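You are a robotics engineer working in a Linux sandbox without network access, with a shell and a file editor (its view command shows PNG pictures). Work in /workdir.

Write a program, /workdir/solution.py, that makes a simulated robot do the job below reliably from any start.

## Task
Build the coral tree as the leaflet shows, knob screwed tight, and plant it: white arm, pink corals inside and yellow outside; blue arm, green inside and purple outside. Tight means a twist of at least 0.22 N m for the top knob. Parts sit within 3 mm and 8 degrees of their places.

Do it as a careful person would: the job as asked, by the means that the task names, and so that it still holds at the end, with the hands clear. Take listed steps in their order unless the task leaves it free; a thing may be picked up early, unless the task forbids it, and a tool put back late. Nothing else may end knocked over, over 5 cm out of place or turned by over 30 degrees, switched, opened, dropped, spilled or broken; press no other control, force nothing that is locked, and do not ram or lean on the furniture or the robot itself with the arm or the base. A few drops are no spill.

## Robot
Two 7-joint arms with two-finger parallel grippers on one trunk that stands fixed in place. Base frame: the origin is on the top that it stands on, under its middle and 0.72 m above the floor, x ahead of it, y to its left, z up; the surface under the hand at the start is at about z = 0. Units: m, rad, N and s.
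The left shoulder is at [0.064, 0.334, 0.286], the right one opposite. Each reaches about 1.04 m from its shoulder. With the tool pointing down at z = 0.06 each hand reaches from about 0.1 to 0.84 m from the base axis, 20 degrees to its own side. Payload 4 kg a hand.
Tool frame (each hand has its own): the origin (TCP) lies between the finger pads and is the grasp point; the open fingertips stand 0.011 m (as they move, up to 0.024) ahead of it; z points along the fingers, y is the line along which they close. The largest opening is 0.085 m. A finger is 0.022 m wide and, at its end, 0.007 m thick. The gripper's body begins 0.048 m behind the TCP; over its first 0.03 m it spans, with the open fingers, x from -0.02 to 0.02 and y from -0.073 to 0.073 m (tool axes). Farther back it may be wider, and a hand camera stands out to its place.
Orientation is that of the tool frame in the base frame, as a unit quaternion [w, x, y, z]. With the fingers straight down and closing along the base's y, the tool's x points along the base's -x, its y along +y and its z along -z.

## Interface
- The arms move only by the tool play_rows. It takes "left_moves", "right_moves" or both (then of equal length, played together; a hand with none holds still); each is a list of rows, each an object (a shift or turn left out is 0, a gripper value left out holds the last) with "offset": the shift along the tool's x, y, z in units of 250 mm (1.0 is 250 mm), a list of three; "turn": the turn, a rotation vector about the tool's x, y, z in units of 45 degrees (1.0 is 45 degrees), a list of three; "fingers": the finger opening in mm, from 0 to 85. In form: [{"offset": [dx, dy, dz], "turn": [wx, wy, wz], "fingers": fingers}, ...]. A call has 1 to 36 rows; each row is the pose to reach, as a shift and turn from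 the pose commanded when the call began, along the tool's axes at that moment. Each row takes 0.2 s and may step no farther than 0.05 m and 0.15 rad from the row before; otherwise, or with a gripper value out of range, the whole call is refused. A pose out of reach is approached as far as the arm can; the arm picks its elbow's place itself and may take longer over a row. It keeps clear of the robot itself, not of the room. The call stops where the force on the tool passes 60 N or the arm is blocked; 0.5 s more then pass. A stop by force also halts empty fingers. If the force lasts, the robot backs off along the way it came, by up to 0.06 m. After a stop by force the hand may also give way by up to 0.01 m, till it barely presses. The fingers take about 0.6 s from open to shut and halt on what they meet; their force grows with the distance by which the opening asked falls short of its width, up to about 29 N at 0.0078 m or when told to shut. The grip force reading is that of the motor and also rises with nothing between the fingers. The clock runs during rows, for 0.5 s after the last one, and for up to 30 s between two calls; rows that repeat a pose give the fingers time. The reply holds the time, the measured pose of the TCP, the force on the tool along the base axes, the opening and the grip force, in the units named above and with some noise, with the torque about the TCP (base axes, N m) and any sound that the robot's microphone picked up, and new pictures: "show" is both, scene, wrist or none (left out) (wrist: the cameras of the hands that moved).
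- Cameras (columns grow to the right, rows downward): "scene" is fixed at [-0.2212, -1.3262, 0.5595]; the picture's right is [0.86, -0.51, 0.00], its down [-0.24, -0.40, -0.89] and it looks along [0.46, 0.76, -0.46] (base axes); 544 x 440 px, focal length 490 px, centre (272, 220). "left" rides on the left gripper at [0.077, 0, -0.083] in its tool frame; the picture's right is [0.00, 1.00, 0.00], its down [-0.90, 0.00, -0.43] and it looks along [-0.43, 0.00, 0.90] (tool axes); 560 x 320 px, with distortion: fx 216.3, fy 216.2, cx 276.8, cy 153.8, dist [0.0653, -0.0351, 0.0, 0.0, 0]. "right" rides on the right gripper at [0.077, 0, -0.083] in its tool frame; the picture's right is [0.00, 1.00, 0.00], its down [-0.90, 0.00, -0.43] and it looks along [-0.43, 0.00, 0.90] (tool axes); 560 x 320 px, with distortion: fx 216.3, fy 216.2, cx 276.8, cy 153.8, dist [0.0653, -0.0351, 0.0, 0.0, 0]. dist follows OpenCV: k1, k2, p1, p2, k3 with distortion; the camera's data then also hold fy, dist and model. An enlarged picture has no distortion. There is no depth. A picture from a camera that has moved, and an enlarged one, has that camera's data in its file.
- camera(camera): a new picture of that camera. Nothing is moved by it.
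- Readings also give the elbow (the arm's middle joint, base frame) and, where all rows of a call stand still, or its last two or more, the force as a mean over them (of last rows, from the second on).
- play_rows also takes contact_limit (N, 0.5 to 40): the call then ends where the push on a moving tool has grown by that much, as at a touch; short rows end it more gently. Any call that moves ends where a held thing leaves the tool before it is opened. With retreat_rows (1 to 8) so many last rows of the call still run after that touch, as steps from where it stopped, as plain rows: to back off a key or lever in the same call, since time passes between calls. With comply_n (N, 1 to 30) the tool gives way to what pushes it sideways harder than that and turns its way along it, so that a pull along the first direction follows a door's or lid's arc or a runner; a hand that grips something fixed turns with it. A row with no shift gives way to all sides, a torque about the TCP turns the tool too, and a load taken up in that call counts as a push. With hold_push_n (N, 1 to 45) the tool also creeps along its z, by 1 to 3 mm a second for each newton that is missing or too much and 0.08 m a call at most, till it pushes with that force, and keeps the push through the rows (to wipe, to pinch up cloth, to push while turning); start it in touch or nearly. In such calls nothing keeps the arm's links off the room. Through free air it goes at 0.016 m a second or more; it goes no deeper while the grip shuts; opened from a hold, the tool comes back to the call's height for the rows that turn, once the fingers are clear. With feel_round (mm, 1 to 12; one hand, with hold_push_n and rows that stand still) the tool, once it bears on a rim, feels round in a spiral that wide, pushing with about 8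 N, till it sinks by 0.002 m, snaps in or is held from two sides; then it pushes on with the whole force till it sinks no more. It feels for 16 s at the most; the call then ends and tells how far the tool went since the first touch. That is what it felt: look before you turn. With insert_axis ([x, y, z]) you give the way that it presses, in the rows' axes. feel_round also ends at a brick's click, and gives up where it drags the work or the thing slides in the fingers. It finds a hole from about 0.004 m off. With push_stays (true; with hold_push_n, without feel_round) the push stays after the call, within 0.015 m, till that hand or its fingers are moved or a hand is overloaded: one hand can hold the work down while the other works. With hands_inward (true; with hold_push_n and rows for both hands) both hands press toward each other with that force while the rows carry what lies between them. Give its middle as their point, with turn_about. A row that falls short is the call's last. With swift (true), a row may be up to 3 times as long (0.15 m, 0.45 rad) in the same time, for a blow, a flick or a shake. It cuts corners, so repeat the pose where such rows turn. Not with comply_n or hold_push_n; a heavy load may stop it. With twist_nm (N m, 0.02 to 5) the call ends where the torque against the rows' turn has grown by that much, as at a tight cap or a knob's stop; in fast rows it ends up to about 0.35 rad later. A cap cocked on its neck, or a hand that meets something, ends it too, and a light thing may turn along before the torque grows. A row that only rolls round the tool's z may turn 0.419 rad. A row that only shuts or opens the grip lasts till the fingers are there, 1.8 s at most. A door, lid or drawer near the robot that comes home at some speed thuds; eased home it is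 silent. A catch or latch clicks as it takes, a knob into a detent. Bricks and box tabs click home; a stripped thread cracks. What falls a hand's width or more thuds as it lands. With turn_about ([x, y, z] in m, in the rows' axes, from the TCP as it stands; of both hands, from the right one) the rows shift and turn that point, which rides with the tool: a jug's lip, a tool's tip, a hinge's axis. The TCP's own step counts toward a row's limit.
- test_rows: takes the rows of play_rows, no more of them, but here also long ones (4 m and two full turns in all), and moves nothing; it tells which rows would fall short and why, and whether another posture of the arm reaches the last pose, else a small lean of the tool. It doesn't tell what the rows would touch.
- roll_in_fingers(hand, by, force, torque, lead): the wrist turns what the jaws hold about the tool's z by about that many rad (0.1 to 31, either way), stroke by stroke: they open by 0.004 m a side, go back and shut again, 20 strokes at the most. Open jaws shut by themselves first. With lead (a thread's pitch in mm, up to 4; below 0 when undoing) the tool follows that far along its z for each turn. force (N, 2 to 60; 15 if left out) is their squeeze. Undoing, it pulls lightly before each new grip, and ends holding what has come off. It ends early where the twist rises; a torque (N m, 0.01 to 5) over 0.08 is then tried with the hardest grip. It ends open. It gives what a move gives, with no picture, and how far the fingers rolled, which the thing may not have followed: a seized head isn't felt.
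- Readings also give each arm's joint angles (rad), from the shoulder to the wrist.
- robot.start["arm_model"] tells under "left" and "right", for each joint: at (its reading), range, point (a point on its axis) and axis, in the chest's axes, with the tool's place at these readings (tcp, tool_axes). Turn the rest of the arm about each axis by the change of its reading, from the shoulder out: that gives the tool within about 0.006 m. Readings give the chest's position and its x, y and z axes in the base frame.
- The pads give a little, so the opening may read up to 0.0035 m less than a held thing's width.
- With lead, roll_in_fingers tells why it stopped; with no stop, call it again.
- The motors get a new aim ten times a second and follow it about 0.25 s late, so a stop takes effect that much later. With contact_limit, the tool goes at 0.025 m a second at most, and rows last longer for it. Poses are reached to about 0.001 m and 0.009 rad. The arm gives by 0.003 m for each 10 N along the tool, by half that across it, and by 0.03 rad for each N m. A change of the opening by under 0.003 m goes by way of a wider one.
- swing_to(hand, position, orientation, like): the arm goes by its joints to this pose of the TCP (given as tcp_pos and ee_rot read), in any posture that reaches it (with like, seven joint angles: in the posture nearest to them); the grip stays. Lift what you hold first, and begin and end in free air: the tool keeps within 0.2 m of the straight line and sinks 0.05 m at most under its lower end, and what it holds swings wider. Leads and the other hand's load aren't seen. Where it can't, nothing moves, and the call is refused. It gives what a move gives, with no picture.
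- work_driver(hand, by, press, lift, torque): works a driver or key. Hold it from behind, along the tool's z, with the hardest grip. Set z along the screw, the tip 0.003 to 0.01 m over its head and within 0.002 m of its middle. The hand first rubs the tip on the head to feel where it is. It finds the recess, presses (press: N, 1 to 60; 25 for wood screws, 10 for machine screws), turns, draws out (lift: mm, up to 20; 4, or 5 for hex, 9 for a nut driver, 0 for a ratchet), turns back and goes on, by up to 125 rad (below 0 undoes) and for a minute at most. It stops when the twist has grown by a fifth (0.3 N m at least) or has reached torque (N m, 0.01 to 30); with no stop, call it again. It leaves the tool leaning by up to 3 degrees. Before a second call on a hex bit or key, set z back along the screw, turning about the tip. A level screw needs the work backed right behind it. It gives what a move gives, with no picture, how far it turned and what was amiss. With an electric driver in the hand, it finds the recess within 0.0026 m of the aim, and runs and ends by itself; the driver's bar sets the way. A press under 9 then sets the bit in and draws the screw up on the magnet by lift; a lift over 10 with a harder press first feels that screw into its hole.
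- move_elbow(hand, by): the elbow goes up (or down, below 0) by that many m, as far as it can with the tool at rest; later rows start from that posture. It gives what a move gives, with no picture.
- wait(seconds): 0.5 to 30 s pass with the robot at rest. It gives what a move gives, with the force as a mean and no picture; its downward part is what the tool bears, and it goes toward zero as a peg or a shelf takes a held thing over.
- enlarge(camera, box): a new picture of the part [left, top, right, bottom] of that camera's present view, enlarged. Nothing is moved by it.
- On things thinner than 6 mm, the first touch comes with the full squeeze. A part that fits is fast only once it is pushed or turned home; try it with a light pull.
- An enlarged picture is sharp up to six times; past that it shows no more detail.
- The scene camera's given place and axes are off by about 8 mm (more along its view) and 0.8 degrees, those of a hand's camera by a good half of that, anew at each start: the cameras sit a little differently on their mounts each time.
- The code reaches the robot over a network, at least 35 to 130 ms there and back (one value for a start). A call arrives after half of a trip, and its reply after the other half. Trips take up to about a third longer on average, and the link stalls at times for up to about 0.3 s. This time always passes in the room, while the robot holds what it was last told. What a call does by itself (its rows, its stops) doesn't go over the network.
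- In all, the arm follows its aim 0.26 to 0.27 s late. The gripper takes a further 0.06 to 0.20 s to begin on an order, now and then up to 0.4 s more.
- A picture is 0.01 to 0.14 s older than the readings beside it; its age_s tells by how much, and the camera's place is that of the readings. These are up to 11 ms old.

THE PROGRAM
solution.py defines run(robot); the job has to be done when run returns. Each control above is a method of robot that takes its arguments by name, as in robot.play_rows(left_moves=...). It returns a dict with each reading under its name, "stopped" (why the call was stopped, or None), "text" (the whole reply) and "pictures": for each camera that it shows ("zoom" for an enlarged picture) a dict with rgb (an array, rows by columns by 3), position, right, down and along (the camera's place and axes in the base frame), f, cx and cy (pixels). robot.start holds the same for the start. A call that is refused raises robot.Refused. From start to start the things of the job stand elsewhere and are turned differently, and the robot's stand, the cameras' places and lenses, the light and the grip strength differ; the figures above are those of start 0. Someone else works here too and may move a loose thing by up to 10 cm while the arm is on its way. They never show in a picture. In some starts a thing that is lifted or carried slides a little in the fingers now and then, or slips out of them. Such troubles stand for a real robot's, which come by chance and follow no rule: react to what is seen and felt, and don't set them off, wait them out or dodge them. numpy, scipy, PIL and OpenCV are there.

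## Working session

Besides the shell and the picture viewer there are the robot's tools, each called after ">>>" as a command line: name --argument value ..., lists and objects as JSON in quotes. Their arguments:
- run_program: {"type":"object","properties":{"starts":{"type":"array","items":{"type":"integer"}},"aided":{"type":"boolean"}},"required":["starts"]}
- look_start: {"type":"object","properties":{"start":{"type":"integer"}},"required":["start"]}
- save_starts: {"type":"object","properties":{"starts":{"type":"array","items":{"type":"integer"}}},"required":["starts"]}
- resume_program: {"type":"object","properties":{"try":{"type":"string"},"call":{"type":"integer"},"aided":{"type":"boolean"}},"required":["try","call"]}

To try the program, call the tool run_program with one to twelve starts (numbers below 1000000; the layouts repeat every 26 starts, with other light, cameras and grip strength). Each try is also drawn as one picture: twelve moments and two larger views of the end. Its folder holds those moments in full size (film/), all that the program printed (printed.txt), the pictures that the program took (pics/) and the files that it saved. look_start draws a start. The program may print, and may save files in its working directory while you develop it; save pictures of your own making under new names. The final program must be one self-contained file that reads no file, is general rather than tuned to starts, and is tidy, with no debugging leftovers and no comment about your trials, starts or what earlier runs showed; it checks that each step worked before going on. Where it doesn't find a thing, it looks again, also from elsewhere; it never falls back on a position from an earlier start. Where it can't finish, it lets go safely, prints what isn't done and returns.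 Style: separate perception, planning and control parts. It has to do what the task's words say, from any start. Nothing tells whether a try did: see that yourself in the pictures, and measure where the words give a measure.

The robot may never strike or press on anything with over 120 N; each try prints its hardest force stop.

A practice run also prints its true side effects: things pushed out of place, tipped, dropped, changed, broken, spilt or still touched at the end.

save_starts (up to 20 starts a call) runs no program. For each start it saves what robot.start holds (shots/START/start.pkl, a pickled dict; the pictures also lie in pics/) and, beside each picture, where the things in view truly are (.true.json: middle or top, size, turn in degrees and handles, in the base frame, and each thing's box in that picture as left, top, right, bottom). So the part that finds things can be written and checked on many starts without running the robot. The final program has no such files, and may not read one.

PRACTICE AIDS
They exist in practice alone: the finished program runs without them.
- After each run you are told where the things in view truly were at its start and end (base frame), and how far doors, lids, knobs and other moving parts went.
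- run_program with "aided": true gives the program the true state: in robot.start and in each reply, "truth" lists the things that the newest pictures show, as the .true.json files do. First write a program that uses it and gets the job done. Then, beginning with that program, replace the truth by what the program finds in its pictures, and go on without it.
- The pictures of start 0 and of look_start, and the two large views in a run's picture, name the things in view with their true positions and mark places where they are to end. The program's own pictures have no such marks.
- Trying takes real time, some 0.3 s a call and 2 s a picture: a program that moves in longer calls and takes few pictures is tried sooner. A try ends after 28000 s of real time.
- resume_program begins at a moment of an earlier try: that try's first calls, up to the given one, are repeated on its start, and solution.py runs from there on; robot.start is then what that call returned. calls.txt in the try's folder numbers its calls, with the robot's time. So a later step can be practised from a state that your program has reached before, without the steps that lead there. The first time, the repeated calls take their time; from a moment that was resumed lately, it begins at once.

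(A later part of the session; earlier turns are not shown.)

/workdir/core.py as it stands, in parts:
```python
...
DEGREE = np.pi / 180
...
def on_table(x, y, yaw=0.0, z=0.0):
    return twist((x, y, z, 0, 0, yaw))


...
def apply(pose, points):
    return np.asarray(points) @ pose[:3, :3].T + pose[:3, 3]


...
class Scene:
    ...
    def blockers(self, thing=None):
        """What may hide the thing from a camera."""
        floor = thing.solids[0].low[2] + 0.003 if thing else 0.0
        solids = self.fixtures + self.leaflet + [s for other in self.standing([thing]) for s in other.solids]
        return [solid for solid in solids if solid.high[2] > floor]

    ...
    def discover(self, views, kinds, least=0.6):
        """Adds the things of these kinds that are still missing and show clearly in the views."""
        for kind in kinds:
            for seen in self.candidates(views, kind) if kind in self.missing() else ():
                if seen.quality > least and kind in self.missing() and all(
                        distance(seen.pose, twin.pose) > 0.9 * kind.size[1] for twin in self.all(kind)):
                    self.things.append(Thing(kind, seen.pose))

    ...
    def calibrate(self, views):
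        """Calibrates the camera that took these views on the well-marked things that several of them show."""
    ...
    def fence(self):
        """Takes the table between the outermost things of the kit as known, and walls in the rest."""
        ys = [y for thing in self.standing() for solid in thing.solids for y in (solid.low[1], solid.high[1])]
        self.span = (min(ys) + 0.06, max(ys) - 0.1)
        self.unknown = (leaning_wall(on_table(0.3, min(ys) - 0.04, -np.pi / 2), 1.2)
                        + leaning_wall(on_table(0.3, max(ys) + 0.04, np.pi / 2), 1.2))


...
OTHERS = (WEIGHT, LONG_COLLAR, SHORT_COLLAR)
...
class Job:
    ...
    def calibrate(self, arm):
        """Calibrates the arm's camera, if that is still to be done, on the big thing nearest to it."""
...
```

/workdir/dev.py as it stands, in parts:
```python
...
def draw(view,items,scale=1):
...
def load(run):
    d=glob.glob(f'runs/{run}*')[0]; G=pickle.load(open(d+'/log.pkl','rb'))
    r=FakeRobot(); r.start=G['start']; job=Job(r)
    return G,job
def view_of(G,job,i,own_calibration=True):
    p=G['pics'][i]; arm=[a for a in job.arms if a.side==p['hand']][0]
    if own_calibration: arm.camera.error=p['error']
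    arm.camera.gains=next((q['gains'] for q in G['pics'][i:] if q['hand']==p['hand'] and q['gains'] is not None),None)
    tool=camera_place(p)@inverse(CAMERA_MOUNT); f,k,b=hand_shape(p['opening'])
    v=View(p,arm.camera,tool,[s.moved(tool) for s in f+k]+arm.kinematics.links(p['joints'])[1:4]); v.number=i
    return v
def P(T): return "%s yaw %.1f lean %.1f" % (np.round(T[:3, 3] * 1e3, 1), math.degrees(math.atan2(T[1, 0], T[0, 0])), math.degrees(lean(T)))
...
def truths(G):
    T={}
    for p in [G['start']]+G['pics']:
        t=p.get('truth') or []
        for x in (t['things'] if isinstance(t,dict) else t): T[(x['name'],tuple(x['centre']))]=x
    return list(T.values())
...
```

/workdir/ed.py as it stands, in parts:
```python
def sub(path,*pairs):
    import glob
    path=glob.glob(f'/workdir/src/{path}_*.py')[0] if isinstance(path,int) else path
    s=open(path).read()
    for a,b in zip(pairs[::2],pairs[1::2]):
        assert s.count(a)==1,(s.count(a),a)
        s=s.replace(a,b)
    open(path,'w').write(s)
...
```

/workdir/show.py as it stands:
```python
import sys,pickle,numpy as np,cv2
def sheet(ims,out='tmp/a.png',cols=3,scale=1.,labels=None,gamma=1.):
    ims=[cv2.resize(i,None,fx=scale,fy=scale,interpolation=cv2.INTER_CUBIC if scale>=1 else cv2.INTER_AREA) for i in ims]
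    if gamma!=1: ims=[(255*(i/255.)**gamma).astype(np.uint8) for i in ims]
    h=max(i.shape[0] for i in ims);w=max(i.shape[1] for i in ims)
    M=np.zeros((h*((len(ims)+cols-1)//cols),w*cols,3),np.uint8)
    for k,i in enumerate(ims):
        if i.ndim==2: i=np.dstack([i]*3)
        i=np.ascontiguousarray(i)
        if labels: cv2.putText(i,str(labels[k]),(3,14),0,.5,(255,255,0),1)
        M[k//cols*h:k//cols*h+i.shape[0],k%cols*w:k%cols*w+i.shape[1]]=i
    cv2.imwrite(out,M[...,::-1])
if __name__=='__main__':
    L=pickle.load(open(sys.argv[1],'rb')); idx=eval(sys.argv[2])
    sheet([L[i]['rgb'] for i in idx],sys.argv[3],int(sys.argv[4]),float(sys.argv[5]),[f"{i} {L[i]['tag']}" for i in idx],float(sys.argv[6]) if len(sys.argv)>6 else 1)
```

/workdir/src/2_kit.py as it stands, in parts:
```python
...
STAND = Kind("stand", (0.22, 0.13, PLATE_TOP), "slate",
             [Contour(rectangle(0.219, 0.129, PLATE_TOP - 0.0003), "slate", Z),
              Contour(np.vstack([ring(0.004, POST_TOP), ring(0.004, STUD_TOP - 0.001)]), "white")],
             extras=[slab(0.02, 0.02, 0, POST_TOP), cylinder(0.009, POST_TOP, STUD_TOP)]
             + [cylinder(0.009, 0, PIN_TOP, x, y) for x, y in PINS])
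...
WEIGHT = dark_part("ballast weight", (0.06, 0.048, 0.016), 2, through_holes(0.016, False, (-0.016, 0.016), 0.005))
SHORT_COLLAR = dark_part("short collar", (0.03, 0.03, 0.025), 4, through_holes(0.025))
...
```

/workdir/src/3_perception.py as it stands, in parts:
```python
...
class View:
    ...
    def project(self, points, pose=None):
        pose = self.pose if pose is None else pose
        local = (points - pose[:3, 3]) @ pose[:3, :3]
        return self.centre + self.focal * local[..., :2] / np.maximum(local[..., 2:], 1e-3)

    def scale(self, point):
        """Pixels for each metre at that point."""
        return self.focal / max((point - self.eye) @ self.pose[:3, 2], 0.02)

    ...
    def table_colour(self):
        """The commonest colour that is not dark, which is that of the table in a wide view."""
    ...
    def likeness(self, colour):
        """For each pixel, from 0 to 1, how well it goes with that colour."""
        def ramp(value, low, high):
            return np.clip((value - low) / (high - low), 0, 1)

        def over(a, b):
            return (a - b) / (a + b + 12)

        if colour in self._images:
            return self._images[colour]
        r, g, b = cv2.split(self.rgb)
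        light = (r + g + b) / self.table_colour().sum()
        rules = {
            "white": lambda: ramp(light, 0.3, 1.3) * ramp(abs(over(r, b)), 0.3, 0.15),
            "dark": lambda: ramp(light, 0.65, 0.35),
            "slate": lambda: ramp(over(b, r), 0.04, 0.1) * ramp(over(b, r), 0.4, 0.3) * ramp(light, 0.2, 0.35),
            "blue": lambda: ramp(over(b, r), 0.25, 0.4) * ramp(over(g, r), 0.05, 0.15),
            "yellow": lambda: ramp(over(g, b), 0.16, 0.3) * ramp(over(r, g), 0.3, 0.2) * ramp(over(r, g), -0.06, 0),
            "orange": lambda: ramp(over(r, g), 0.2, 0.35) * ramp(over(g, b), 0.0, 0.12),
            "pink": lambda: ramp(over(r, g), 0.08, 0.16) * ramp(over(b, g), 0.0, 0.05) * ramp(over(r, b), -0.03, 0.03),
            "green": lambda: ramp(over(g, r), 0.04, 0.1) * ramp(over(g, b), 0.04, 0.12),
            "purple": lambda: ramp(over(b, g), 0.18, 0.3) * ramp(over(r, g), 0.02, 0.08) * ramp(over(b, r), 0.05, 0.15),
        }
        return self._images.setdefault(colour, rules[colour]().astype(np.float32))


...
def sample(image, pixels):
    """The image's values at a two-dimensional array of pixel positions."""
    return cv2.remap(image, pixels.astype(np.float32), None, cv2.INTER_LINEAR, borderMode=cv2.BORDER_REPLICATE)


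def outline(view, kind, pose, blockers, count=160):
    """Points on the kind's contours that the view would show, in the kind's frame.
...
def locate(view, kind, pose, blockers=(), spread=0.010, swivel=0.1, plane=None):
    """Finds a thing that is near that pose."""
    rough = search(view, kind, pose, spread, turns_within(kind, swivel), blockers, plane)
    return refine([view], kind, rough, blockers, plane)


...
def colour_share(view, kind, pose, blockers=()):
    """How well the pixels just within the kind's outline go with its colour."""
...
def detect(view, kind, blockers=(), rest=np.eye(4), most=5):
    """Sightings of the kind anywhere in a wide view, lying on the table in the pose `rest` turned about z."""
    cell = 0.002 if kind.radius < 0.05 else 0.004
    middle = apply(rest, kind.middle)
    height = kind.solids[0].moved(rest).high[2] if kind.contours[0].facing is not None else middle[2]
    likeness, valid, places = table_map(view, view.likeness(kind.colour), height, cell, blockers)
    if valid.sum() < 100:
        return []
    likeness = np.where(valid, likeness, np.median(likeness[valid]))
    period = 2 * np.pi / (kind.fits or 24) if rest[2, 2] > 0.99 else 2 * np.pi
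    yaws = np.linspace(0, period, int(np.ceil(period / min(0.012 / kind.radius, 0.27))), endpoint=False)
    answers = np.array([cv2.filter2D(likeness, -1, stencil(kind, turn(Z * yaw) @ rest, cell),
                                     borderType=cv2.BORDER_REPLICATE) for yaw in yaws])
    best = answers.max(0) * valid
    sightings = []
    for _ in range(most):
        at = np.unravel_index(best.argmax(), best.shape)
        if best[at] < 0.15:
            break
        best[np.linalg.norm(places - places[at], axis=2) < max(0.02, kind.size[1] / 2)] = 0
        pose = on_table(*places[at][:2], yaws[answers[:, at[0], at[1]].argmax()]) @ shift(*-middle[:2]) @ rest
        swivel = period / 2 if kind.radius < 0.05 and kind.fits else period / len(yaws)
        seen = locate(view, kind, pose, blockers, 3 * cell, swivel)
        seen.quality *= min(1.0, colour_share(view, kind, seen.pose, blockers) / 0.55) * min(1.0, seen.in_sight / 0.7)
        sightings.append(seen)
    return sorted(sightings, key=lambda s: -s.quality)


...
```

```bash
cd /workdir; cat logx.py build.py dev.py ed.py t5.py sh.py
```

```text
import pickle as _pk, time as _tm, traceback as _tb, sys as _sys
np.set_printoptions(precision=2, suppress=True, linewidth=220)
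_LOG = {"pics": [], "events": []}
_F = None
_T = [0.0]
def log(*a):
    print("%6.1f" % _T[0], *a, file=_F, flush=True)
def _p(T):
    return "%s yaw %.1f lean %.1f" % (np.round(T[:3, 3] * 1e3, 1), math.degrees(math.atan2(T[1, 0], T[0, 0])), math.degrees(lean(T)))
def _wrap(cls, name, after):
    f = getattr(cls, name)
    def g(self, *a, **k):
        t = _tm.time()
        try:
            r = f(self, *a, **k)
        except Exception as e:
            log("!!", name, repr(e)[:300]); raise
        after(self, r, a, k, _tm.time() - t)
        return r
    setattr(cls, name, g)
class _Spy:
    def __init__(s, r): s._r = r
    def __getattr__(s, n):
        f = getattr(s._r, n)
        if n in ("start", "Refused"): return f
        def g(**k):
            r = f(**k); _Spy.n += 1; _Spy.last = r
            _T[0] = r.get("t", _T[0])
            extra = [l for l in r["text"].split("\n") if not l.startswith(("left", "right", "chest", "t:", "stopped", "truth"))]
            if extra and n != "enlarge": log("   text:", extra)
            return r
        return g
_Spy.n = 0
def _state(a):
    return "#%d %s %s err %s F %s M %s op %.1f q %s" % (_Spy.n, a.side[0], _p(a.pose), np.round((a.reading - a.aim)[:3, 3] * 1e3, 1), a.force, a.torque, a.opening * 1e3, a.joints)
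_wrap(Arm, "play", lambda a, r, x, k, t: log("  play", len(x[0]), k or "", _state(a), r or ""))
_wrap(Arm, "swing", lambda a, r, x, k, t: log("  swing", _state(a)))
def _pic(a, v, x, k, t):
    p = dict(_Spy.last["pictures"]["zoom"]); v.number = len(_LOG["pics"])
    p.update(hand=a.side, opening=a.opening, joints=a.joints, truth=_Spy.last.get("truth"), call=_Spy.n, error=a.camera.error.copy(), gains=a.camera.gains,
             tag="/".join(f.name for f in _tb.extract_stack()[-6:-2] if f.name != "g")[-28:],
             things=[(t.kind.name, t.pose.copy(), t.state) for t in _JOB[0].scene.things], load=a.load and (a.load.kind.name, a.in_hand.copy()))
    _LOG["pics"].append(p); log("  pic", v.number, p["tag"], "bias", a.bias * 1e3)
_wrap(Arm, "photograph", _pic)
_JOB = []
_wrap(Job, "__init__", lambda j, *a: _JOB.append(j))
_wrap(Scene, "candidates", lambda s, r, a, k, t: log("candidates", a[1].name, "%.1fs" % t, [(round(float(x.quality), 2), _p(x.pose)[:-9]) for x in r[:4]]))
def _note(s, thing, seen, view):
    d = inverse(view.tool) @ seen.pose @ inverse(thing.pose) @ view.tool
    m = apply(seen.pose, thing.kind.middle) - thing.middle
    log("    seen", thing.kind.name, "q %.2f sight %.2f col %.2f" % (seen.quality, seen.in_sight, colour_share(view, thing.kind, seen.pose)), "d", m * 1e3, "tool", m @ view.tool[:3, :3] * 1e3, "rot", rotation_vector(d) / DEGREE)
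Scene.note = _note
def _plan(p):
    return "%s %s tilt %.0f off %.0f gap %.0f cost %.2f (pick %.2f) from %s to %s" % (p.thing.kind.name, p.arm.side, math.degrees(math.asin(p.grip.tool[2, 0])), p.grip.tool[0, 3] * 1e3, (p.pick.opening - p.grip.width) * 500, p.cost, p.pick.cost, _p(p.thing.pose), _p(p.seat.pose @ p.turned))
_f = Job.fetch
def _fetch(j, p):
    log("FETCH", _plan(p)); _LOG["events"].append((_Spy.n, _snap(j))); return _f(j, p)
Job.fetch = _fetch
def _snap(j):
    s = j.scene
    return dict(things=[(t.kind.name, t.pose.copy(), s.things.index(t.base) if t.base else None, t.state) for t in s.things], span=s.span,
                leaflet=[(x.pose, x.size) for x in s.leaflet], unknown=[(x.pose, x.size) for x in s.unknown],
                arms=[(dict(a.camera.__dict__), a.is_parked, a.bias, a.aim) for a in j.arms])
_run = run
def run(robot):
    global _F
    _F = open("log.txt", "w"); t = _tm.time()
    _LOG["start"] = robot.start
    try:
        _run(_Spy(robot))
    except BaseException:
        print(_tb.format_exc()[-900:]); log(_tb.format_exc())
    finally:
        _pk.dump(_LOG, open("log.pkl", "wb"))
        print("sim %.0f s, real %.0f s, %d calls, %d pictures" % (_T[0], _tm.time() - t, _Spy.n, len(_LOG["pics"])))
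import glob,sys
src=''.join(open(f).read() for f in sorted(glob.glob('/workdir/src/[0-9]_*.py'))).rstrip('\n')+'\n'
open('/workdir/core.py','w').write(src)
for extra in sys.argv[1:]:
    src+='\n\n'+open(extra).read()
open('/workdir/solution.py','w').write(src)
import pickle,time,json,glob,sys
from core import *
from show import sheet
np.set_printoptions(precision=2,suppress=True,linewidth=200)
NOM=frame((.077,0,-.083),Rotation.from_matrix(np.array([[0,1,0],[-.9023,0,-.4311],[-.4311,0,.9023]]).T).as_matrix())
def mkview(p,cam):
    tool=camera_place(p)@inverse(NOM); f,k,b=hand_shape(p['opening'])
    return View(p,cam,tool,[s.moved(tool) for s in f+k])
def draw(view,items,scale=1):
    im=cv2.resize(view.raw,None,fx=scale,fy=scale,interpolation=cv2.INTER_CUBIC)
    for name,s in items:
        for e in s.edges:
            if e.view is not view or not len(e.points): continue
            uv=view.project(apply(s.pose,e.points))
            for u,w in zip(uv,e.strength*(abs(e.misses(s.pose))<1.5)):
                u=np.round((u+.5)*scale-.5).astype(int)
                if 0<=u[1]<im.shape[0] and 0<=u[0]<im.shape[1]: im[u[1],u[0]]=(0,255,0) if w>.5 else (255,0,0)
            cv2.putText(im,'%s%.2f'%(name,s.quality),tuple((uv.mean(0)*scale).astype(int)+(8,-8)),0,.4,(255,0,255),1)
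    return im
KINDS=[STAND,TRAY,WEIGHT,SHORT_COLLAR,LONG_COLLAR,WHITE_ARM,BLUE_ARM,TAG,KNOB]
class FakeRobot:
    class Refused(Exception): pass
def load(run):
    d=glob.glob(f'runs/{run}*')[0]; G=pickle.load(open(d+'/log.pkl','rb'))
    r=FakeRobot(); r.start=G['start']; job=Job(r)
    return G,job
def view_of(G,job,i,own_calibration=True):
    p=G['pics'][i]; arm=[a for a in job.arms if a.side==p['hand']][0]
    if own_calibration: arm.camera.error=p['error']
    arm.camera.gains=next((q['gains'] for q in G['pics'][i:] if q['hand']==p['hand'] and q['gains'] is not None),None)
    tool=camera_place(p)@inverse(CAMERA_MOUNT); f,k,b=hand_shape(p['opening'])
    v=View(p,arm.camera,tool,[s.moved(tool) for s in f+k]+arm.kinematics.links(p['joints'])[1:4]); v.number=i
    return v
def P(T): return "%s yaw %.1f lean %.1f" % (np.round(T[:3, 3] * 1e3, 1), math.degrees(math.atan2(T[1, 0], T[0, 0])), math.degrees(lean(T)))
BYNAME={k.name:k for k in KIT}
def wire(view,im,solids,col=(255,255,0),scale=1):
    for s in solids:
        c=s.corners(); n=len(c)//2
        for a,b in [(i,(i+1)%n) for i in range(n)]+[(n+i,n+(i+1)%n) for i in range(n)]+[(i,i+n) for i in range(n)]*(n==4):
            pts=np.linspace(c[a],c[b],20); pts=pts[(pts-view.eye)@view.pose[:3,2]>.02]
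            if len(pts)>1: cv2.polylines(im,[((view.project(pts)+.5)*scale-.5).round().astype(np.int32)],False,col,1)
    return im
def truths(G):
    T={}
    for p in [G['start']]+G['pics']:
        t=p.get('truth') or []
        for x in (t['things'] if isinstance(t,dict) else t): T[(x['name'],tuple(x['centre']))]=x
    return list(T.values())
def err(thing,T):
    n={'stand':'tree foot'}.get(thing.kind.name,thing.kind.name)
    c=[t for t in T if n in t['name']]
    if not c: return '?'
    t=min(c,key=lambda t:np.linalg.norm(t['centre'][:2]-thing.pose[:2,3]))
    return '%.1f,%.1f,%.0f'%(*((thing.pose[:2,3]-t['centre'][:2])*1e3),(math.degrees(math.atan2(thing.pose[1,0],thing.pose[0,0]))-t['yaw']+45)%90-45)
def sub(path,*pairs):
    import glob
    path=glob.glob(f'/workdir/src/{path}_*.py')[0] if isinstance(path,int) else path
    s=open(path).read()
    for a,b in zip(pairs[::2],pairs[1::2]):
        assert s.count(a)==1,(s.count(a),a)
        s=s.replace(a,b)
    open(path,'w').write(s)
def cut(path,start,end,new):
    import glob
    path=glob.glob(f'/workdir/src/{path}_*.py')[0] if isinstance(path,int) else path
    s=open(path).read(); assert s.count(start)==1,(s.count(start),start)
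    i=s.index(start); j=s.index(end,i+1) if end else len(s)
    open(path,'w').write(s[:i]+new+s[j:])
from dev import *
import core
ims=[]
for d in sys.argv[1:]:
    G,job=load('011_start'+d); sc=job.scene; T=truths(G)
    V=[view_of(G,job,i,False) for i in range(1,7)]; cam=V[0].camera; t=time.time()
    sc.discover(V[:1],[STAND],.5)
    foot=find_leaflet(V[1:4],sc.things[0].pose); sc.leaflet=leaning_wall(foot,LEAFLET_WIDTH+.04)
    Q=[];f=sc.candidates
    def c(*a):
        r=f(*a); Q.append(a[1].name[:3]+str([round(float(x.quality),2) for x in r[:KIT.count(a[1])+1]])); return r
    sc.candidates=c
    sc.calibrate(V); e1=cam.error*1e3
    sc.discover(V[:4],LANDMARKS); sc.calibrate(V); sc.discover(V,OTHERS)
    if sc.all(TRAY): sc.read_tray(V)
    print(d,'%.0fs'%(time.time()-t),e1,cam.error*1e3,'MISSING',[k.name for k in sc.missing()])
    print('  ',*Q); print('  ',*[x.kind.name[:3]+':'+err(x,T) for x in sc.things if x.kind not in (YELLOW,PURPLE,PINK,TRAY)])
    for v in V[4:]+[V[2]]:
        s=sc.things[0]; c=v.project(apply(s.pose,(0,0,.172))); k=6000/v.scale(apply(s.pose,(0,0,.172)))
        im=wire(v,cv2.resize(v.raw,None,fx=k,fy=k,interpolation=cv2.INTER_CUBIC),[slab(.02,.02,0,.163).moved(s.pose),cylinder(.008,.168,.1845).moved(s.pose)],scale=k)
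        ims.append(cv2.getRectSubPix(im,(220,220),tuple(c*k)))
sheet(ims,cols=6)
import sys,glob,pickle
from show import sheet
L=pickle.load(open(glob.glob(f'runs/{sys.argv[1]}')[0]+'/log.pkl','rb'))['pics']; idx=[i for i in eval(sys.argv[2]) if i<len(L)]
a=sys.argv[3:]+[None]*3
sheet([L[i]['rgb'] for i in idx],'tmp/a.png',int(a[0] or 4),float(a[1] or .7),[f"{i} {L[i]['tag']}" for i in idx],float(a[2] or 1))
```

```bash
cd /workdir; cut -c1-260 runs/012_start3/log.txt | grep -v "play\|swing" | head -60; python sh.py 012_start3 "range(0,12)" 3 0.9
```

```text
  14.6   pic 0 run/run/survey/look_at bias [-0.14  0.65  0.49 -1.23  1.88  0.72]
  14.6   pic 1 run/run/survey/look_at bias [-0.14  0.64  0.49 -1.32  1.86  0.54]
  14.6 candidates stand 0.2s [(0.88, '[ 288.7 -131.5    0. ] yaw 90.3 lean 0.0')]
  22.0   pic 2 run/run/survey/look_at bias [-0.43  0.38  0.42 -0.71 -2.04 -0.87]
  25.2   pic 3 run/run/survey/look_at bias [-0.55  0.09  0.08 -0.64  1.24 -0.82]
  28.5   pic 4 run/run/survey/look_at bias [-0.74 -0.21  0.67  1.4  -1.66 -0.82]
  34.8   pic 5 run/run/survey/look_at bias [-0.24  0.35  0.02 -1.16  0.03 -1.43]
  46.2   pic 6 run/run/survey/look_at bias [-0.31 -0.06  0.47 -1.42 -0.81  0.79]
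  46.2 candidates blue arm 0.8s [(0.97, '[ 320.8 -421.5    0. ] yaw 0.5 lean 0.0'), (0.51, '[ 370.9 -421.1    0. ] yaw 0.5 lean 0.0'), (np.float64(0.35), '[ 490.9 -420.1    0. ] yaw 0.5 lean 0.0')]
  46.2 candidates white arm 1.0s [(0.97, '[ 311.6 -528.7    0. ] yaw 10.6 lean 0.0'), (np.float64(0.42), '[ 473.9 -498.4    0. ] yaw 10.6 lean 0.0'), (0.41, '[ 154.5 -557.6    0. ] yaw 10.5 lean 0.0')]
  46.2 candidates number tag 0.7s [(0.97, '[ 402.6 -212.8    0. ] yaw 8.4 lean 0.0')]
  46.2 candidates top knob 0.2s [(0.9, '[221.   31.5   0. ] yaw -34.6 lean 0.0')]
  46.2 candidates tray 0.7s [(0.64, '[369.5 198.9   0. ] yaw 167.6 lean 0.0'), (np.float64(0.48), '[413.2 143.4   0. ] yaw 76.1 lean 0.0'), (np.float64(0.21), '[  89.2 -647.8    0. ] yaw -0.0 lean 0.0'), (np.float64(0.09), '[ 324.6 -666.5    0. ] yaw -0.0 lean
  46.2 candidates ballast weight 2.2s [(0.78, '[108.4  60.3   0. ] yaw -26.5 lean 0.0'), (0.36, '[419.8  57.7   0. ] yaw 154.3 lean 0.0'), (0.36, '[405.5  64.8   0. ] yaw 61.5 lean 0.0')]
  46.2 candidates long collar 1.1s [(0.82, '[ 146.2 -328.7    0. ] yaw 21.4 lean 0.0'), (0.79, '[ 131.3 -197.2    0. ] yaw 3.2 lean 0.0'), (0.4, '[ 477.  -605.7    0. ] yaw 1.4 lean 0.0'), (0.27, '[ 249.7 -631.1    0. ] yaw -7.3 lean 0.0')]
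  46.2 candidates short collar 1.0s [(0.59, '[ 341.2 -317.5    0. ] yaw 23.2 lean 0.0'), (0.48, '[ 499.7 -684.6    0. ] yaw 129.3 lean 0.0'), (0.41, '[ 541.9 -769.8    0. ] yaw 26.9 lean 0.0'), (0.3, '[ 431.  -403.8    0. ] yaw 32.8 lean 0.0')]
  46.2 candidates ballast weight 1.9s [(0.36, '[419.8  57.7   0. ] yaw 154.3 lean 0.0'), (0.36, '[405.5  64.8   0. ] yaw 61.5 lean 0.0')]
  61.4   pic 7 run/survey/hunt/look_at bias [-0.38 -0.17  0.29 -0.13 -2.62 -0.6 ]
  61.4 candidates ballast weight 0.4s []
  64.3   pic 8 run/survey/hunt/look_at bias [-0.47  0.16  0.22 -1.05 -0.18  1.  ]
  64.3 candidates ballast weight 0.4s []
  69.8   pic 9 run/survey/hunt/look_at bias [-0.68  0.34  0.36 -1.45 -2.16 -0.11]
  69.8 candidates ballast weight 0.3s [(0.41, '[417.6  56.6   0. ] yaw 151.3 lean 0.0')]
  81.2   pic 10 run/survey/hunt/look_at bias [-0.08  0.22  0.31 -1.41 -0.25 -0.54]
  81.2 candidates ballast weight 0.3s []
  88.6   pic 11 run/survey/hunt/look_at bias [-0.51 -0.    0.2  -1.14 -0.96  0.07]
  88.6 candidates ballast weight 0.3s []
  93.3   pic 12 run/survey/hunt/look_at bias [-0.51  0.08  0.55 -1.24 -1.13 -1.15]
  93.3 candidates ballast weight 0.4s [(0.39, '[406.5  66.7   0. ] yaw 61.6 lean 0.0')]
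 100.5   pic 13 run/survey/hunt/look_at bias [-0.23  0.31  0.27 -1.71 -0.54  0.54]
 100.5 candidates ballast weight 0.4s []
 114.5   pic 14 run/survey/hunt/look_at bias [-0.08 -0.03  0.04 -0.04  0.71 -1.34]
 114.5 candidates ballast weight 0.3s []
 121.2   pic 15 run/survey/hunt/look_at bias [-0.22  0.19  0.1  -0.74 -0.86  1.25]
 121.2 candidates ballast weight 0.4s [(0.48, '[ 483.8 -628.3    0. ] yaw -0.4 lean 0.0')]
 124.0   pic 16 run/survey/hunt/look_at bias [-0.22  0.44  0.09 -0.52 -0.32 -0.94]
 124.0 candidates ballast weight 0.4s []
 133.4   pic 17 run/survey/hunt/look_at bias [-0.34 -0.24 -0.11 -1.18  0.63  0.15]
 133.4 candidates ballast weight 0.4s []
 142.2   pic 18 run/survey/hunt/look_at bias [-0.37  0.23  0.34 -0.44 -0.14 -1.15]
 142.2 candidates ballast weight 0.3s []
 142.2 Traceback (most recent call last):
  File "solution.py", line 1667, in run
    _run(_Spy(robot))
    ~~~~^^^^^^^^^^^^^
  File "solution.py", line 1593, in run
    job.survey()
    ~~~~~~~~~~^^
  File "solution.py", line 1473, in survey
    scene.things.append(Thing(kind, self.hunt(kind, stand.middle, views)))
                                    ~~~~~~~~~^^^^^^^^^^^^^^^^^^^^^^^^^^^
  File "solution.py", line 1485, in hunt
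    views = [self.look_at(point, 0.45, 0.24, facing=facing)]
             ~~~~~~~~~~~~^^^^^^^^^^^^^^^^^^^^^^^^^^^^^^^^^^
  File "solution.py", line 1435, in look_at
    self.calibrate(arm)
    ~~~~~~~~~~~~~~^^^^^
  File "solution.py", line 1446, in calibrate
    views = [self.look_at(mark.middle, away, radius, [arm], facing) for away, radius, facing in (
             ~~~~~~~~~~~~^^^^^^^^^^^^^^^^^^^^^^^^^^^^^^^^^^^^^^^^^^
```

View /workdir/tmp/a.png

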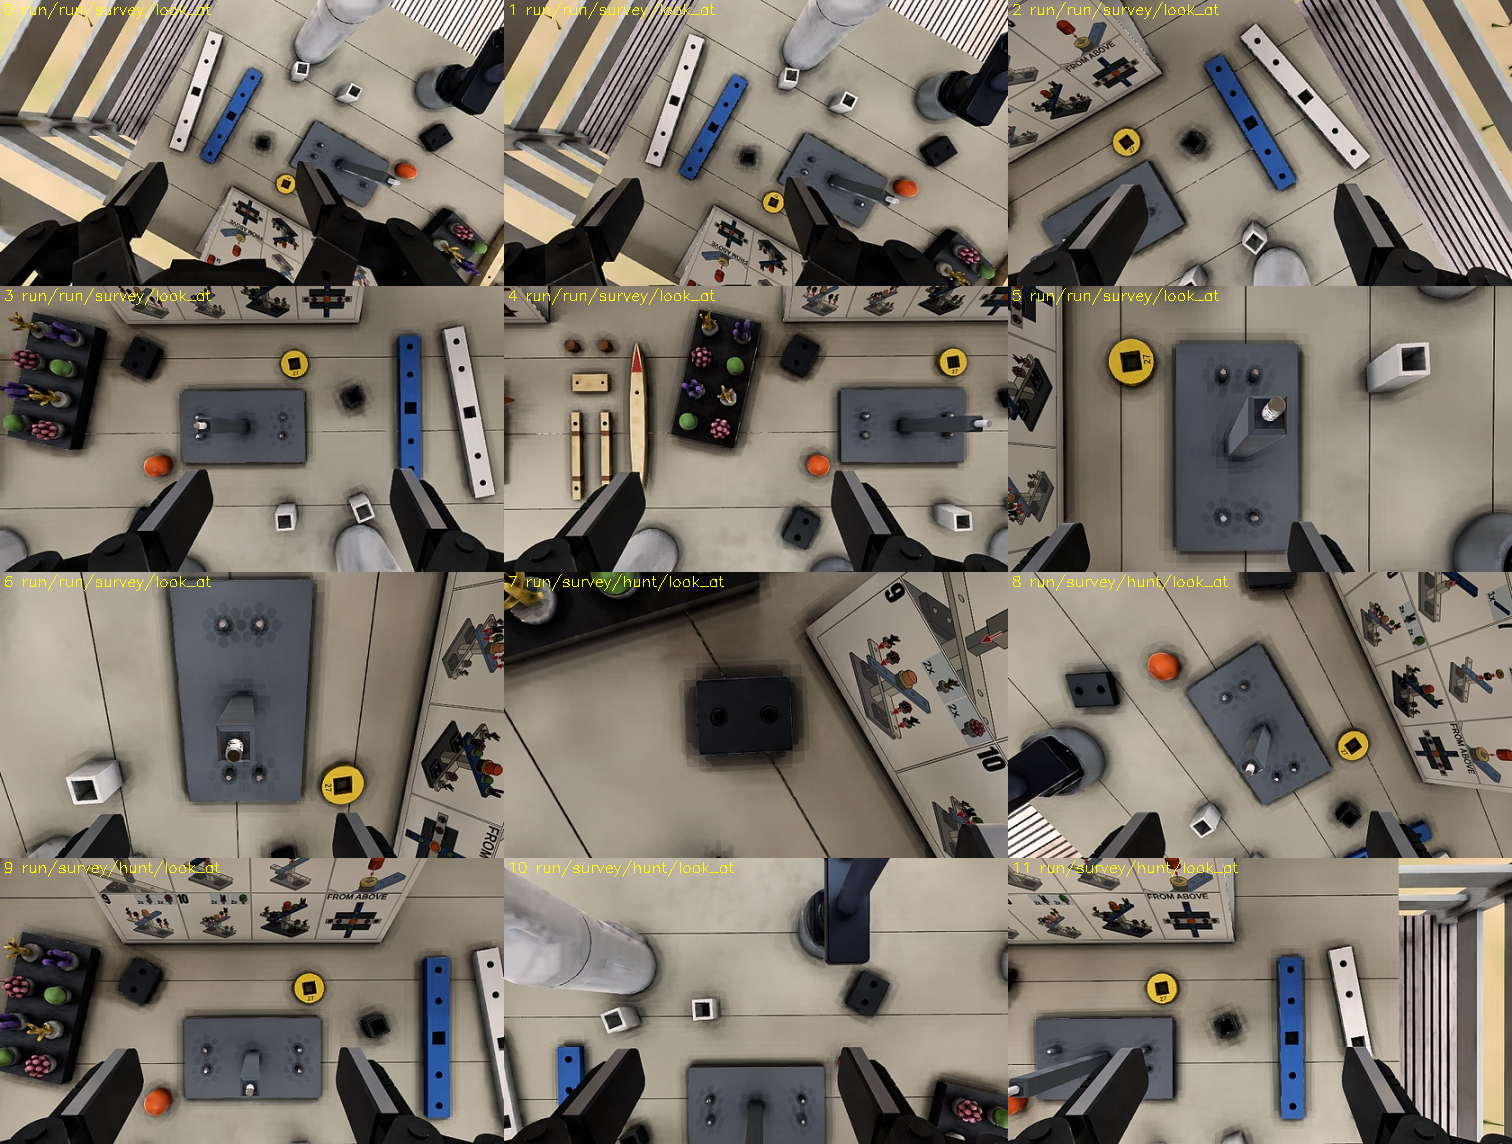

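```bash
cd /workdir; cat > t7.py <<'E'
from dev import *
G,job=load('012_start3'); T=truths(G)
print([ (t['name'],t['centre'],t['yaw']) for t in T if 'weight' in t['name'] or 'short' in t['name']])
ims=[]
for i in (3,4,7,9):
    v=view_of(G,job,i)
    S=detect(v,WEIGHT)
    print(i,v.table_colour(),[(round(s.quality,2),P(s.pose)) for s in S])
    t=[t for t in T if 'weight' in t['name'] and t['centre'][0]>.3][0]
    s=locate(v,WEIGHT,on_table(*t['centre'][:2],t['yaw']*DEGREE)); print('  true',s.quality,P(s.pose),colour_share(v,WEIGHT,s.pose))
    ims+= [draw(v,[('',x) for x in S]),np.dstack([(v.likeness('dark')*255).astype(np.uint8)]*3)]
sheet(ims,'tmp/a.png',2,1.0)
E
python t7.py
```

```text
[('ballast weight', [0.108, 0.061, 0.008], -117.0), ('ballast weight', [0.415, 0.061, 0.008], -117.0), ('short collar', [0.341, -0.318, 0.013], -67.0)]
3 [130.   128.95 124.65] [(0.87, '[418.4  70.7   0. ] yaw 153.5 lean 0.0'), (np.float64(0.45), '[ 534.1 -263.5    0. ] yaw 89.7 lean 0.0'), (0.37, '[278.7 191.6   0. ] yaw 88.2 lean 0.0'), (0.23, '[ 178.  -388.4    0. ] yaw 32.2 lean 0.0'), (0.13, '[ 341.5 -305.3    0. ] yaw -30.6 lean 0.0')]
  true 0.4956950409402631 [410.6  67.8   0. ] yaw -116.4 lean 0.0 0.8661838173866272
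4 [137.48 134.9  130.07] [(0.69, '[113.3  69.3   0. ] yaw 154.7 lean 0.0'), (0.47, '[411.7  74.4   0. ] yaw 62.7 lean 0.0'), (0.41, '[ 523.9 -183.8    0. ] yaw 69.1 lean 0.0'), (np.float64(0.24), '[ 82.1 -35.8   0. ] yaw 20.3 lean 0.0'), (0.24, '[176.8   2.7   0. ] yaw 30.4 lean 0.0')]
  true 0.41352354127923047 [426.6  66.7   0. ] yaw -119.2 lean 0.0 0.9238883256912231
7 [132.8  130.93 126.81] [(0.31, '[333.1 180.9   0. ] yaw -14.5 lean 0.0'), (0.24, '[407.9  64.8   0. ] yaw -28.0 lean 0.0'), (0.24, '[422.1  57.4   0. ] yaw -28.1 lean 0.0'), (0.17, '[366.6 166.4   0. ] yaw 77.6 lean 0.0'), (0.14, '[427.4 130.8   0. ] yaw 167.2 lean 0.0')]
  true 0.24200054268466664 [409.   62.1   0. ] yaw -117.6 lean 0.0 0.9310336709022522
9 [132.8  129.94 125.73] [(0.45, '[ 516.2 -168.6    0. ] yaw 74.3 lean 0.0'), (0.39, '[274.1 185.7   0. ] yaw 77.5 lean 0.0'), (0.36, '[412.6  58.2   0. ] yaw 138.0 lean 0.0'), (0.23, '[ 508.4 -289.6    0. ] yaw 55.2 lean 0.0'), (0.12, '[ 334.1 -319.5    0. ] yaw 95.3 lean 0.0')]
  true 0.3145979565747918 [409.9  67.1   0. ] yaw -128.0 lean 0.0 0.907900869846344
```

View /workdir/tmp/a.png

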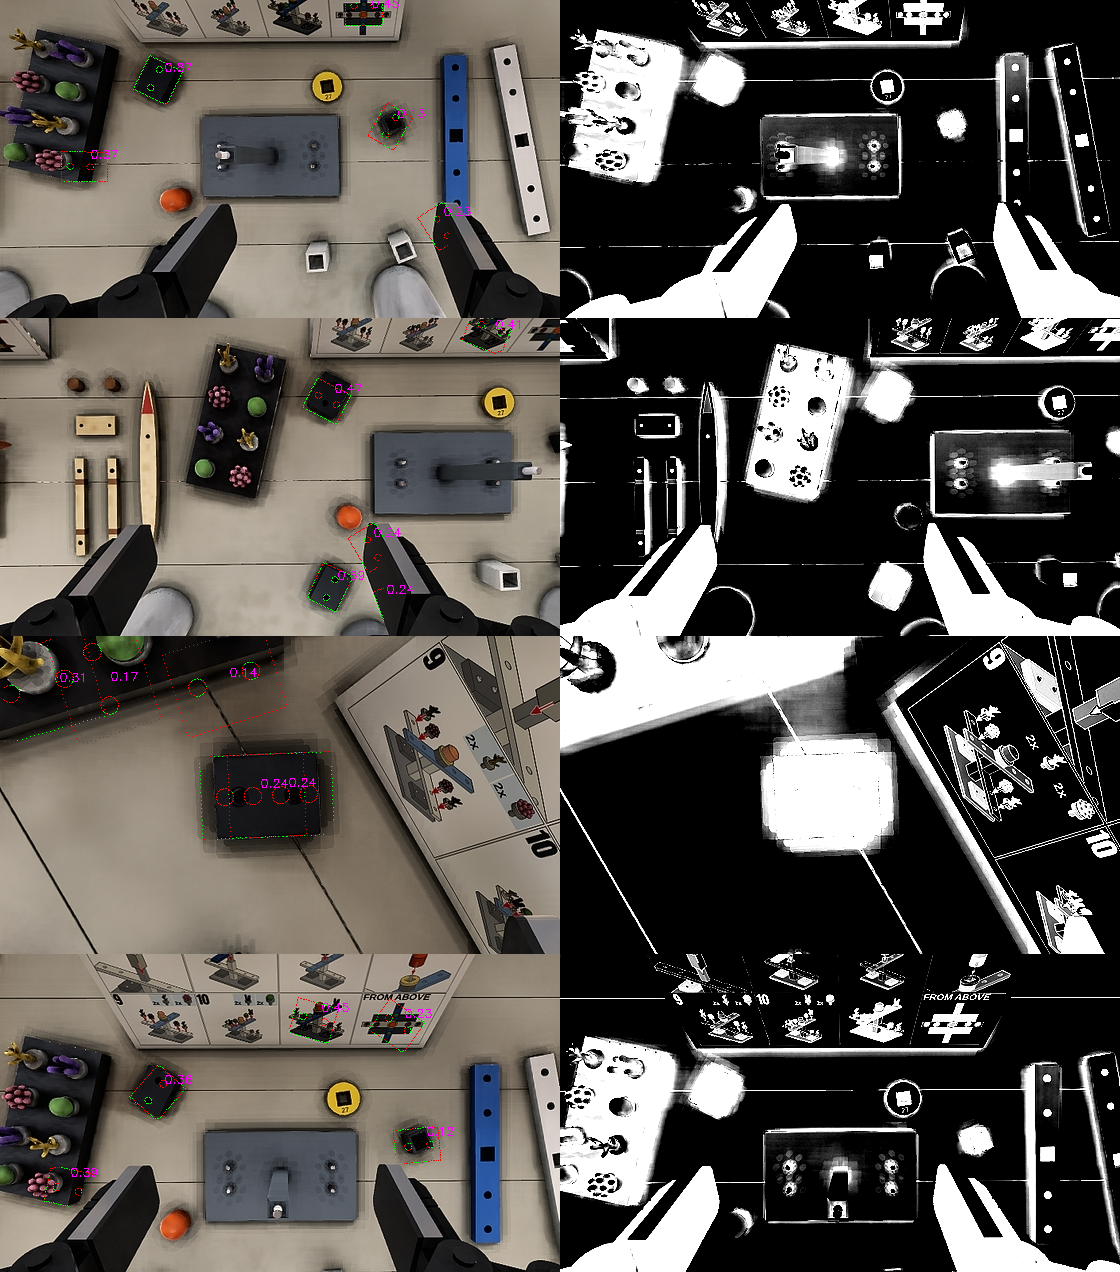

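```bash
cd /workdir; cat > t7.py <<'E'
from dev import *
for d in ['011_start%d'%s for s in (7,8,13,22,41,30,45,27)]+['012_start0','012_start3']:
    G,job=load(d); T=truths(G); sc=job.scene
    V=[view_of(G,job,i,False) for i in range(1,7)]
    sc.discover(V[:1],[STAND],.5); sc.calibrate(V)
    out=[]
    for t in T:
        if 'weight' in t['name'] or 'short' in t['name']:
            k=WEIGHT if 'weight' in t['name'] else SHORT_COLLAR
            pose=on_table(*t['centre'][:2],(t['yaw']+90)*DEGREE)
            for v in V[:4]:
                if outline(v,k,pose,sc.blockers())[3]>.95:
                    s=locate(v,k,pose,spread=.004)
                    p,n,num,_=outline(v,k,s.pose,[]); px=v.project(apply(s.pose,p[num==0])); n=n[num==0]*v.scale(pose[:3,3])
                    L=v.rgb.sum(2)/v.table_colour().sum()
                    out.append('%s q%.2f in %.2f/%.2f out %.2f/%.2f'%(k.name[0],s.quality,*np.percentile(sample(L,(px+n*.003)[None]),(50,90)),*np.percentile(sample(L,(px-n*.003)[None]),(10,50))))
    print(d,*out,sep=' | ')
E
python t7.py
```

```text
011_start7 | b q0.78 in 0.21/0.25 out 0.35/0.45 | b q0.70 in 0.28/0.32 out 0.35/0.53 | b q0.73 in 0.11/0.14 out 0.23/0.34 | b q0.96 in 0.11/0.14 out 0.32/0.41 | b q0.91 in 0.10/0.16 out 0.29/0.40 | b q0.71 in 0.11/0.14 out 0.25/0.37 | s q0.82 in 0.31/0.43 out 0.38/0.62 | s q0.70 in 0.30/0.38 out 0.40/0.65
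011_start8 | b q0.88 in 0.16/0.22 out 0.32/0.62 | b q0.89 in 0.15/0.21 out 0.36/0.62 | b q0.77 in 0.15/0.22 out 0.23/0.42 | b q0.74 in 0.16/0.21 out 0.25/0.33 | b q0.41 in 0.16/0.18 out 0.14/0.29 | s q0.59 in 0.23/0.30 out 0.39/0.52 | s q0.70 in 0.23/0.28 out 0.32/0.47 | s q0.63 in 0.28/0.32 out 0.32/0.46
011_start13 | b q0.90 in 0.17/0.26 out 0.36/0.49 | b q0.65 in 0.17/0.19 out 0.31/0.44 | b q0.74 in 0.14/0.18 out 0.25/0.39 | b q0.97 in 0.09/0.15 out 0.31/0.43 | b q0.78 in 0.11/0.16 out 0.27/0.36 | s q0.72 in 0.18/0.28 out 0.39/0.51 | s q0.63 in 0.24/0.29 out 0.39/0.66 | s q0.66 in 0.21/0.31 out 0.39/0.61
011_start22 | b q0.74 in 0.20/0.25 out 0.37/0.49 | b q0.87 in 0.18/0.23 out 0.39/0.54 | b q0.66 in 0.20/0.24 out 0.32/0.50 | b q0.53 in 0.17/0.22 out 0.25/0.34 | b q0.91 in 0.14/0.17 out 0.30/0.46 | b q0.60 in 0.15/0.18 out 0.23/0.37 | s q0.71 in 0.11/0.19 out 0.26/0.47 | s q0.67 in 0.23/0.27 out 0.23/0.41 | s q0.64 in 0.19/0.23 out 0.31/0.47
011_start41 | b q0.51 in 0.16/0.18 out 0.27/0.37 | b q0.80 in 0.19/0.24 out 0.33/0.52 | b q0.64 in 0.18/0.21 out 0.30/0.40 | b q0.65 in 0.11/0.12 out 0.20/0.27 | b q0.60 in 0.13/0.18 out 0.19/0.33 | b q0.50 in 0.11/0.16 out 0.11/0.27 | s q0.63 in 0.20/0.23 out 0.31/0.43 | s q0.59 in 0.22/0.27 out 0.18/0.43
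011_start30 | b q0.97 in 0.15/0.22 out 0.40/0.61 | b q0.94 in 0.23/0.28 out 0.37/0.61 | b q0.89 in 0.09/0.14 out 0.23/0.39 | b q0.85 in 0.10/0.14 out 0.14/0.38 | b q0.57 in 0.11/0.15 out 0.20/0.31 | s q0.45 in 0.13/0.20 out 0.35/0.51 | s q0.59 in 0.20/0.27 out 0.34/0.46 | s q0.68 in 0.19/0.23 out 0.39/0.50
011_start45 | b q0.95 in 0.17/0.22 out 0.45/0.69 | b q0.83 in 0.20/0.23 out 0.29/0.41 | b q0.45 in 0.19/0.21 out 0.26/0.34 | s q0.58 in 0.21/0.42 out 0.24/0.46 | s q0.52 in 0.26/0.33 out 0.33/0.42 | s q0.54 in 0.26/0.30 out 0.33/0.43
011_start27 | b q0.87 in 0.17/0.19 out 0.35/0.49 | b q0.87 in 0.16/0.21 out 0.35/0.55 | b q0.92 in 0.17/0.20 out 0.30/0.44 | b q0.66 in 0.10/0.13 out 0.21/0.31 | b q0.94 in 0.11/0.14 out 0.32/0.43 | b q0.75 in 0.11/0.15 out 0.29/0.38 | s q0.80 in 0.12/0.25 out 0.43/0.59 | s q0.76 in 0.23/0.28 out 0.35/0.52 | s q0.68 in 0.22/0.28 out 0.37/0.57
012_start0 | b q0.90 in 0.16/0.22 out 0.32/0.47 | b q0.74 in 0.17/0.22 out 0.34/0.47 | b q0.51 in 0.10/0.19 out 0.19/0.32 | b q0.94 in 0.07/0.11 out 0.27/0.43 | b q0.59 in 0.10/0.13 out 0.25/0.35 | s q0.65 in 0.14/0.26 out 0.26/0.56 | s q0.55 in 0.17/0.23 out 0.36/0.46 | s q0.58 in 0.17/0.26 out 0.40/0.54
012_start3 | b q0.96 in 0.05/0.11 out 0.29/0.65 | b q0.89 in 0.10/0.14 out 0.22/0.31 | b q0.48 in 0.11/0.15 out 0.13/0.27 | s q0.59 in 0.17/0.28 out 0.29/0.38 | s q0.62 in 0.17/0.24 out 0.16/0.43 | s q0.62 in 0.19/0.24 out 0.21/0.39
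```

```bash
cd /workdir; python - <<'E'
from ed import *
sub(3,'ramp(light, 0.65, 0.35)','ramp(light, 0.52, 0.2)',
 'locate(view, kind, pose, blockers, 3 * cell, swivel)','locate(view, kind, pose, blockers, 0.004 + 2 * cell, swivel)')
sub('t5.py',"load('011_start'+d)","load('01[12]_start'+d+'/')", "sc.calibrate(V); sc.discover(V,OTHERS)","sc.calibrate(V); sc.fence(); sc.discover(V,OTHERS)")
sub('dev.py',"glob.glob(f'runs/{run}*')[0]","(glob.glob(f'runs/{run}') or glob.glob(f'runs/{run}*'))[0]")
E
python build.py logx.py; python t5.py 7 8 13 22 41 30 45 27 0 3
```

```text
7 10s [1.57 1.63 3.04 8.92 1.83 4.85] [1.49 1.81 3.18 9.92 2.23 3.88] MISSING []
   blu[0.97, 0.47] whi[0.97] num[0.99] top[0.92] tra[1.03, 0.66] bal[0.77, 0.73, 0.51] lon[0.96, 0.77, 0.36] sho[0.74, 0.51]
   sta:? blu:-0.1,-0.1,-0 whi:-0.5,0.4,0 num:-0.4,0.5,-1 top:? bal:-0.4,0.3,-0 bal:0.4,0.4,-0 lon:-0.4,0.1,1 lon:-0.5,0.6,0 sho:0.1,0.2,-0 gre:0.7,0.5,0 gre:0.0,0.3,40
8 10s [-1.79 -1.26  7.83 -7.61 -3.9  -6.63] [-2.11 -1.15  8.03 -7.04 -3.28 -6.59] MISSING []
   blu[0.95, 0.55] whi[0.94, 0.45] num[0.97] top[0.91] tra[0.68, 0.34] bal[0.87, 0.61, 0.32] lon[0.75, 0.63, 0.34] sho[0.64, 0.35]
   sta:? blu:0.8,1.1,0 whi:0.3,0.6,-0 num:0.2,-0.0,-1 top:0.1,0.5,7 bal:0.1,-0.1,-0 bal:0.3,-0.3,0 lon:1.1,0.4,1 lon:0.6,-0.1,0 sho:0.0,0.2,0 gre:0.6,0.5,-0 gre:0.3,-0.6,40
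13 10s [ 0.45  2.74 -6.78  1.24 -0.81 -1.91] [-0.16  3.03 -6.82  2.05  1.04 -2.17] MISSING []
   blu[0.91, 0.43] whi[0.91] num[0.96] top[0.92] tra[1.0] bal[0.83, 0.76, 0.49] lon[0.92, 0.86, 0.38] sho[0.67, 0.35]
   sta:-0.1,-0.5,0 blu:0.1,-0.4,-0 whi:0.2,0.2,0 num:-0.3,-0.4,-0 top:-0.1,-0.2,-3 bal:-0.3,-0.4,-0 bal:-0.6,-0.0,1 lon:-0.0,-0.4,1 lon:0.1,-0.5,-0 sho:-0.3,-0.9,-0 gre:-1.1,0.3,-0 gre:-1.2,-0.2,40
22 10s [-0.1  -2.41 -0.84 -4.91  1.36  1.34] [-0.27 -2.41 -0.73 -5.03  1.78  1.37] MISSING ['long collar']
   blu[0.95, 0.44] whi[0.92] num[0.97] top[0.89] tra[1.02, 0.58] bal[0.75, 0.68, 0.25] lon[0.84, 0.37, 0.17] sho[0.66, 0.47]
   sta:? blu:-1.4,0.5,-0 whi:-1.2,0.6,0 num:-1.1,0.4,-1 top:? bal:-1.0,0.3,-0 bal:-0.5,-0.5,0 lon:-1.2,0.1,0 sho:-0.7,0.3,1 gre:-0.7,1.0,0 gre:-1.4,0.7,40
41 9s [-0.86  5.23 -4.27 -2.19 -0.38  1.07] [-1.36  5.23 -4.75 -2.06  1.79  1.24] MISSING []
   blu[0.9, 0.46] whi[0.91] num[0.94] top[0.88] tra[0.71, 0.42] bal[0.65, 0.61, 0.51] lon[0.9, 0.82, 0.39] sho[0.61, 0.54]
   sta:? blu:0.4,-0.8,-0 whi:0.5,-0.4,0 num:-0.6,-0.2,-1 top:? bal:0.4,-0.2,-0 bal:0.0,-1.6,1 lon:0.2,-0.3,0 lon:0.3,-0.6,0 sho:0.9,-0.4,2 gre:0.5,-0.2,40 gre:0.3,-0.4,-0
30 10s [  0.68  -0.76 -10.62   2.74  -7.93  -0.2 ] [  0.61  -1.14 -10.01   1.83  -8.11   0.12] MISSING ['short collar']
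   blu[0.94, 0.46] whi[0.94] num[0.97] top[0.89] tra[1.03, 0.56] bal[0.83, 0.76, 0.37] lon[0.85, 0.83, 0.37] sho[0.58, 0.45]
   sta:? blu:0.8,0.3,0 whi:1.0,-0.1,-0 num:0.5,-0.4,-0 top:0.6,-0.5,-14 bal:0.5,-0.6,1 bal:-0.3,-0.6,0 lon:0.8,-0.2,1 lon:0.7,0.3,1 gre:0.4,0.1,40 gre:0.2,0.3,0
45 9s [-0.29  1.79 -6.74 -7.91  3.77  0.42] [-0.29  2.06 -6.19 -6.9   3.32  0.67] MISSING ['short collar']
   blu[0.93, 0.46] whi[0.92] num[0.93] top[0.87] tra[0.86] bal[0.82, 0.63, 0.38] lon[0.79, 0.7, 0.31] sho[0.52, 0.4]
   sta:-0.0,0.3,-0 blu:-0.0,0.9,0 whi:-0.3,1.0,0 num:-0.5,0.2,1 top:-0.3,-0.2,1 bal:-0.2,0.5,0 bal:0.5,0.1,-0 lon:0.5,0.1,0 lon:0.7,0.3,-0 gre:-0.0,1.3,0 gre:0.3,1.6,40
27 9s [-1.29  5.07  3.55 -1.39  1.99 -5.75] [-1.56  5.02  3.64 -1.52  2.97 -6.14] MISSING []
   blu[0.96, 0.45] whi[0.96, 0.41] num[0.95] top[0.92] tra[1.03, 0.56] bal[0.88, 0.81, 0.39] lon[0.91, 0.8] sho[0.74]
   sta:? blu:-0.5,-0.1,-1 whi:-1.1,-0.8,-0 num:-0.8,-0.6,-0 top:? bal:-0.7,-0.1,0 bal:-1.0,-0.6,-0 lon:-0.7,-0.2,0 lon:-0.4,-0.7,0 sho:-0.5,-0.5,-0 gre:0.0,-0.3,-0 gre:0.0,-0.9,40
0 9s [ 0.32  0.32  6.78  4.47 -3.18  5.53] [ 0.22  0.7   7.83  5.82 -3.22  4.87] MISSING ['short collar']
   blu[0.93, 0.4] whi[0.91] num[0.95] top[0.86] tra[1.03, 0.66] bal[0.81, 0.69, 0.4] lon[0.94, 0.9] sho[0.59, 0.41]
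   sta:? blu:-0.1,0.6,-0 whi:-0.1,0.8,0 num:0.0,0.9,-0 top:? bal:0.5,0.8,-0 bal:0.0,-0.1,-0 lon:0.5,0.5,1 lon:-0.1,-0.1,0 gre:-0.3,0.9,40 gre:-0.3,0.5,-0
3 10s [ 8.8   3.64  0.14 -3.14  0.57  5.5 ] [ 8.9   3.66  0.29 -2.98  0.25  5.31] MISSING ['short collar']
   blu[0.97, 0.51] whi[0.97, 0.42] num[0.97] top[0.9] tra[0.98, 0.47] bal[0.78, 0.69, 0.33] lon[0.81, 0.79, 0.45] sho[0.59, 0.47]
   sta:? blu:-0.2,0.5,0 whi:-0.3,0.4,-0 num:-0.4,0.3,-1 top:? bal:0.4,-0.7,1 bal:-0.0,-0.5,-0 lon:0.2,0.3,0 lon:0.3,-0.2,0 gre:-0.3,1.0,40 gre:0.2,0.0,-0
```

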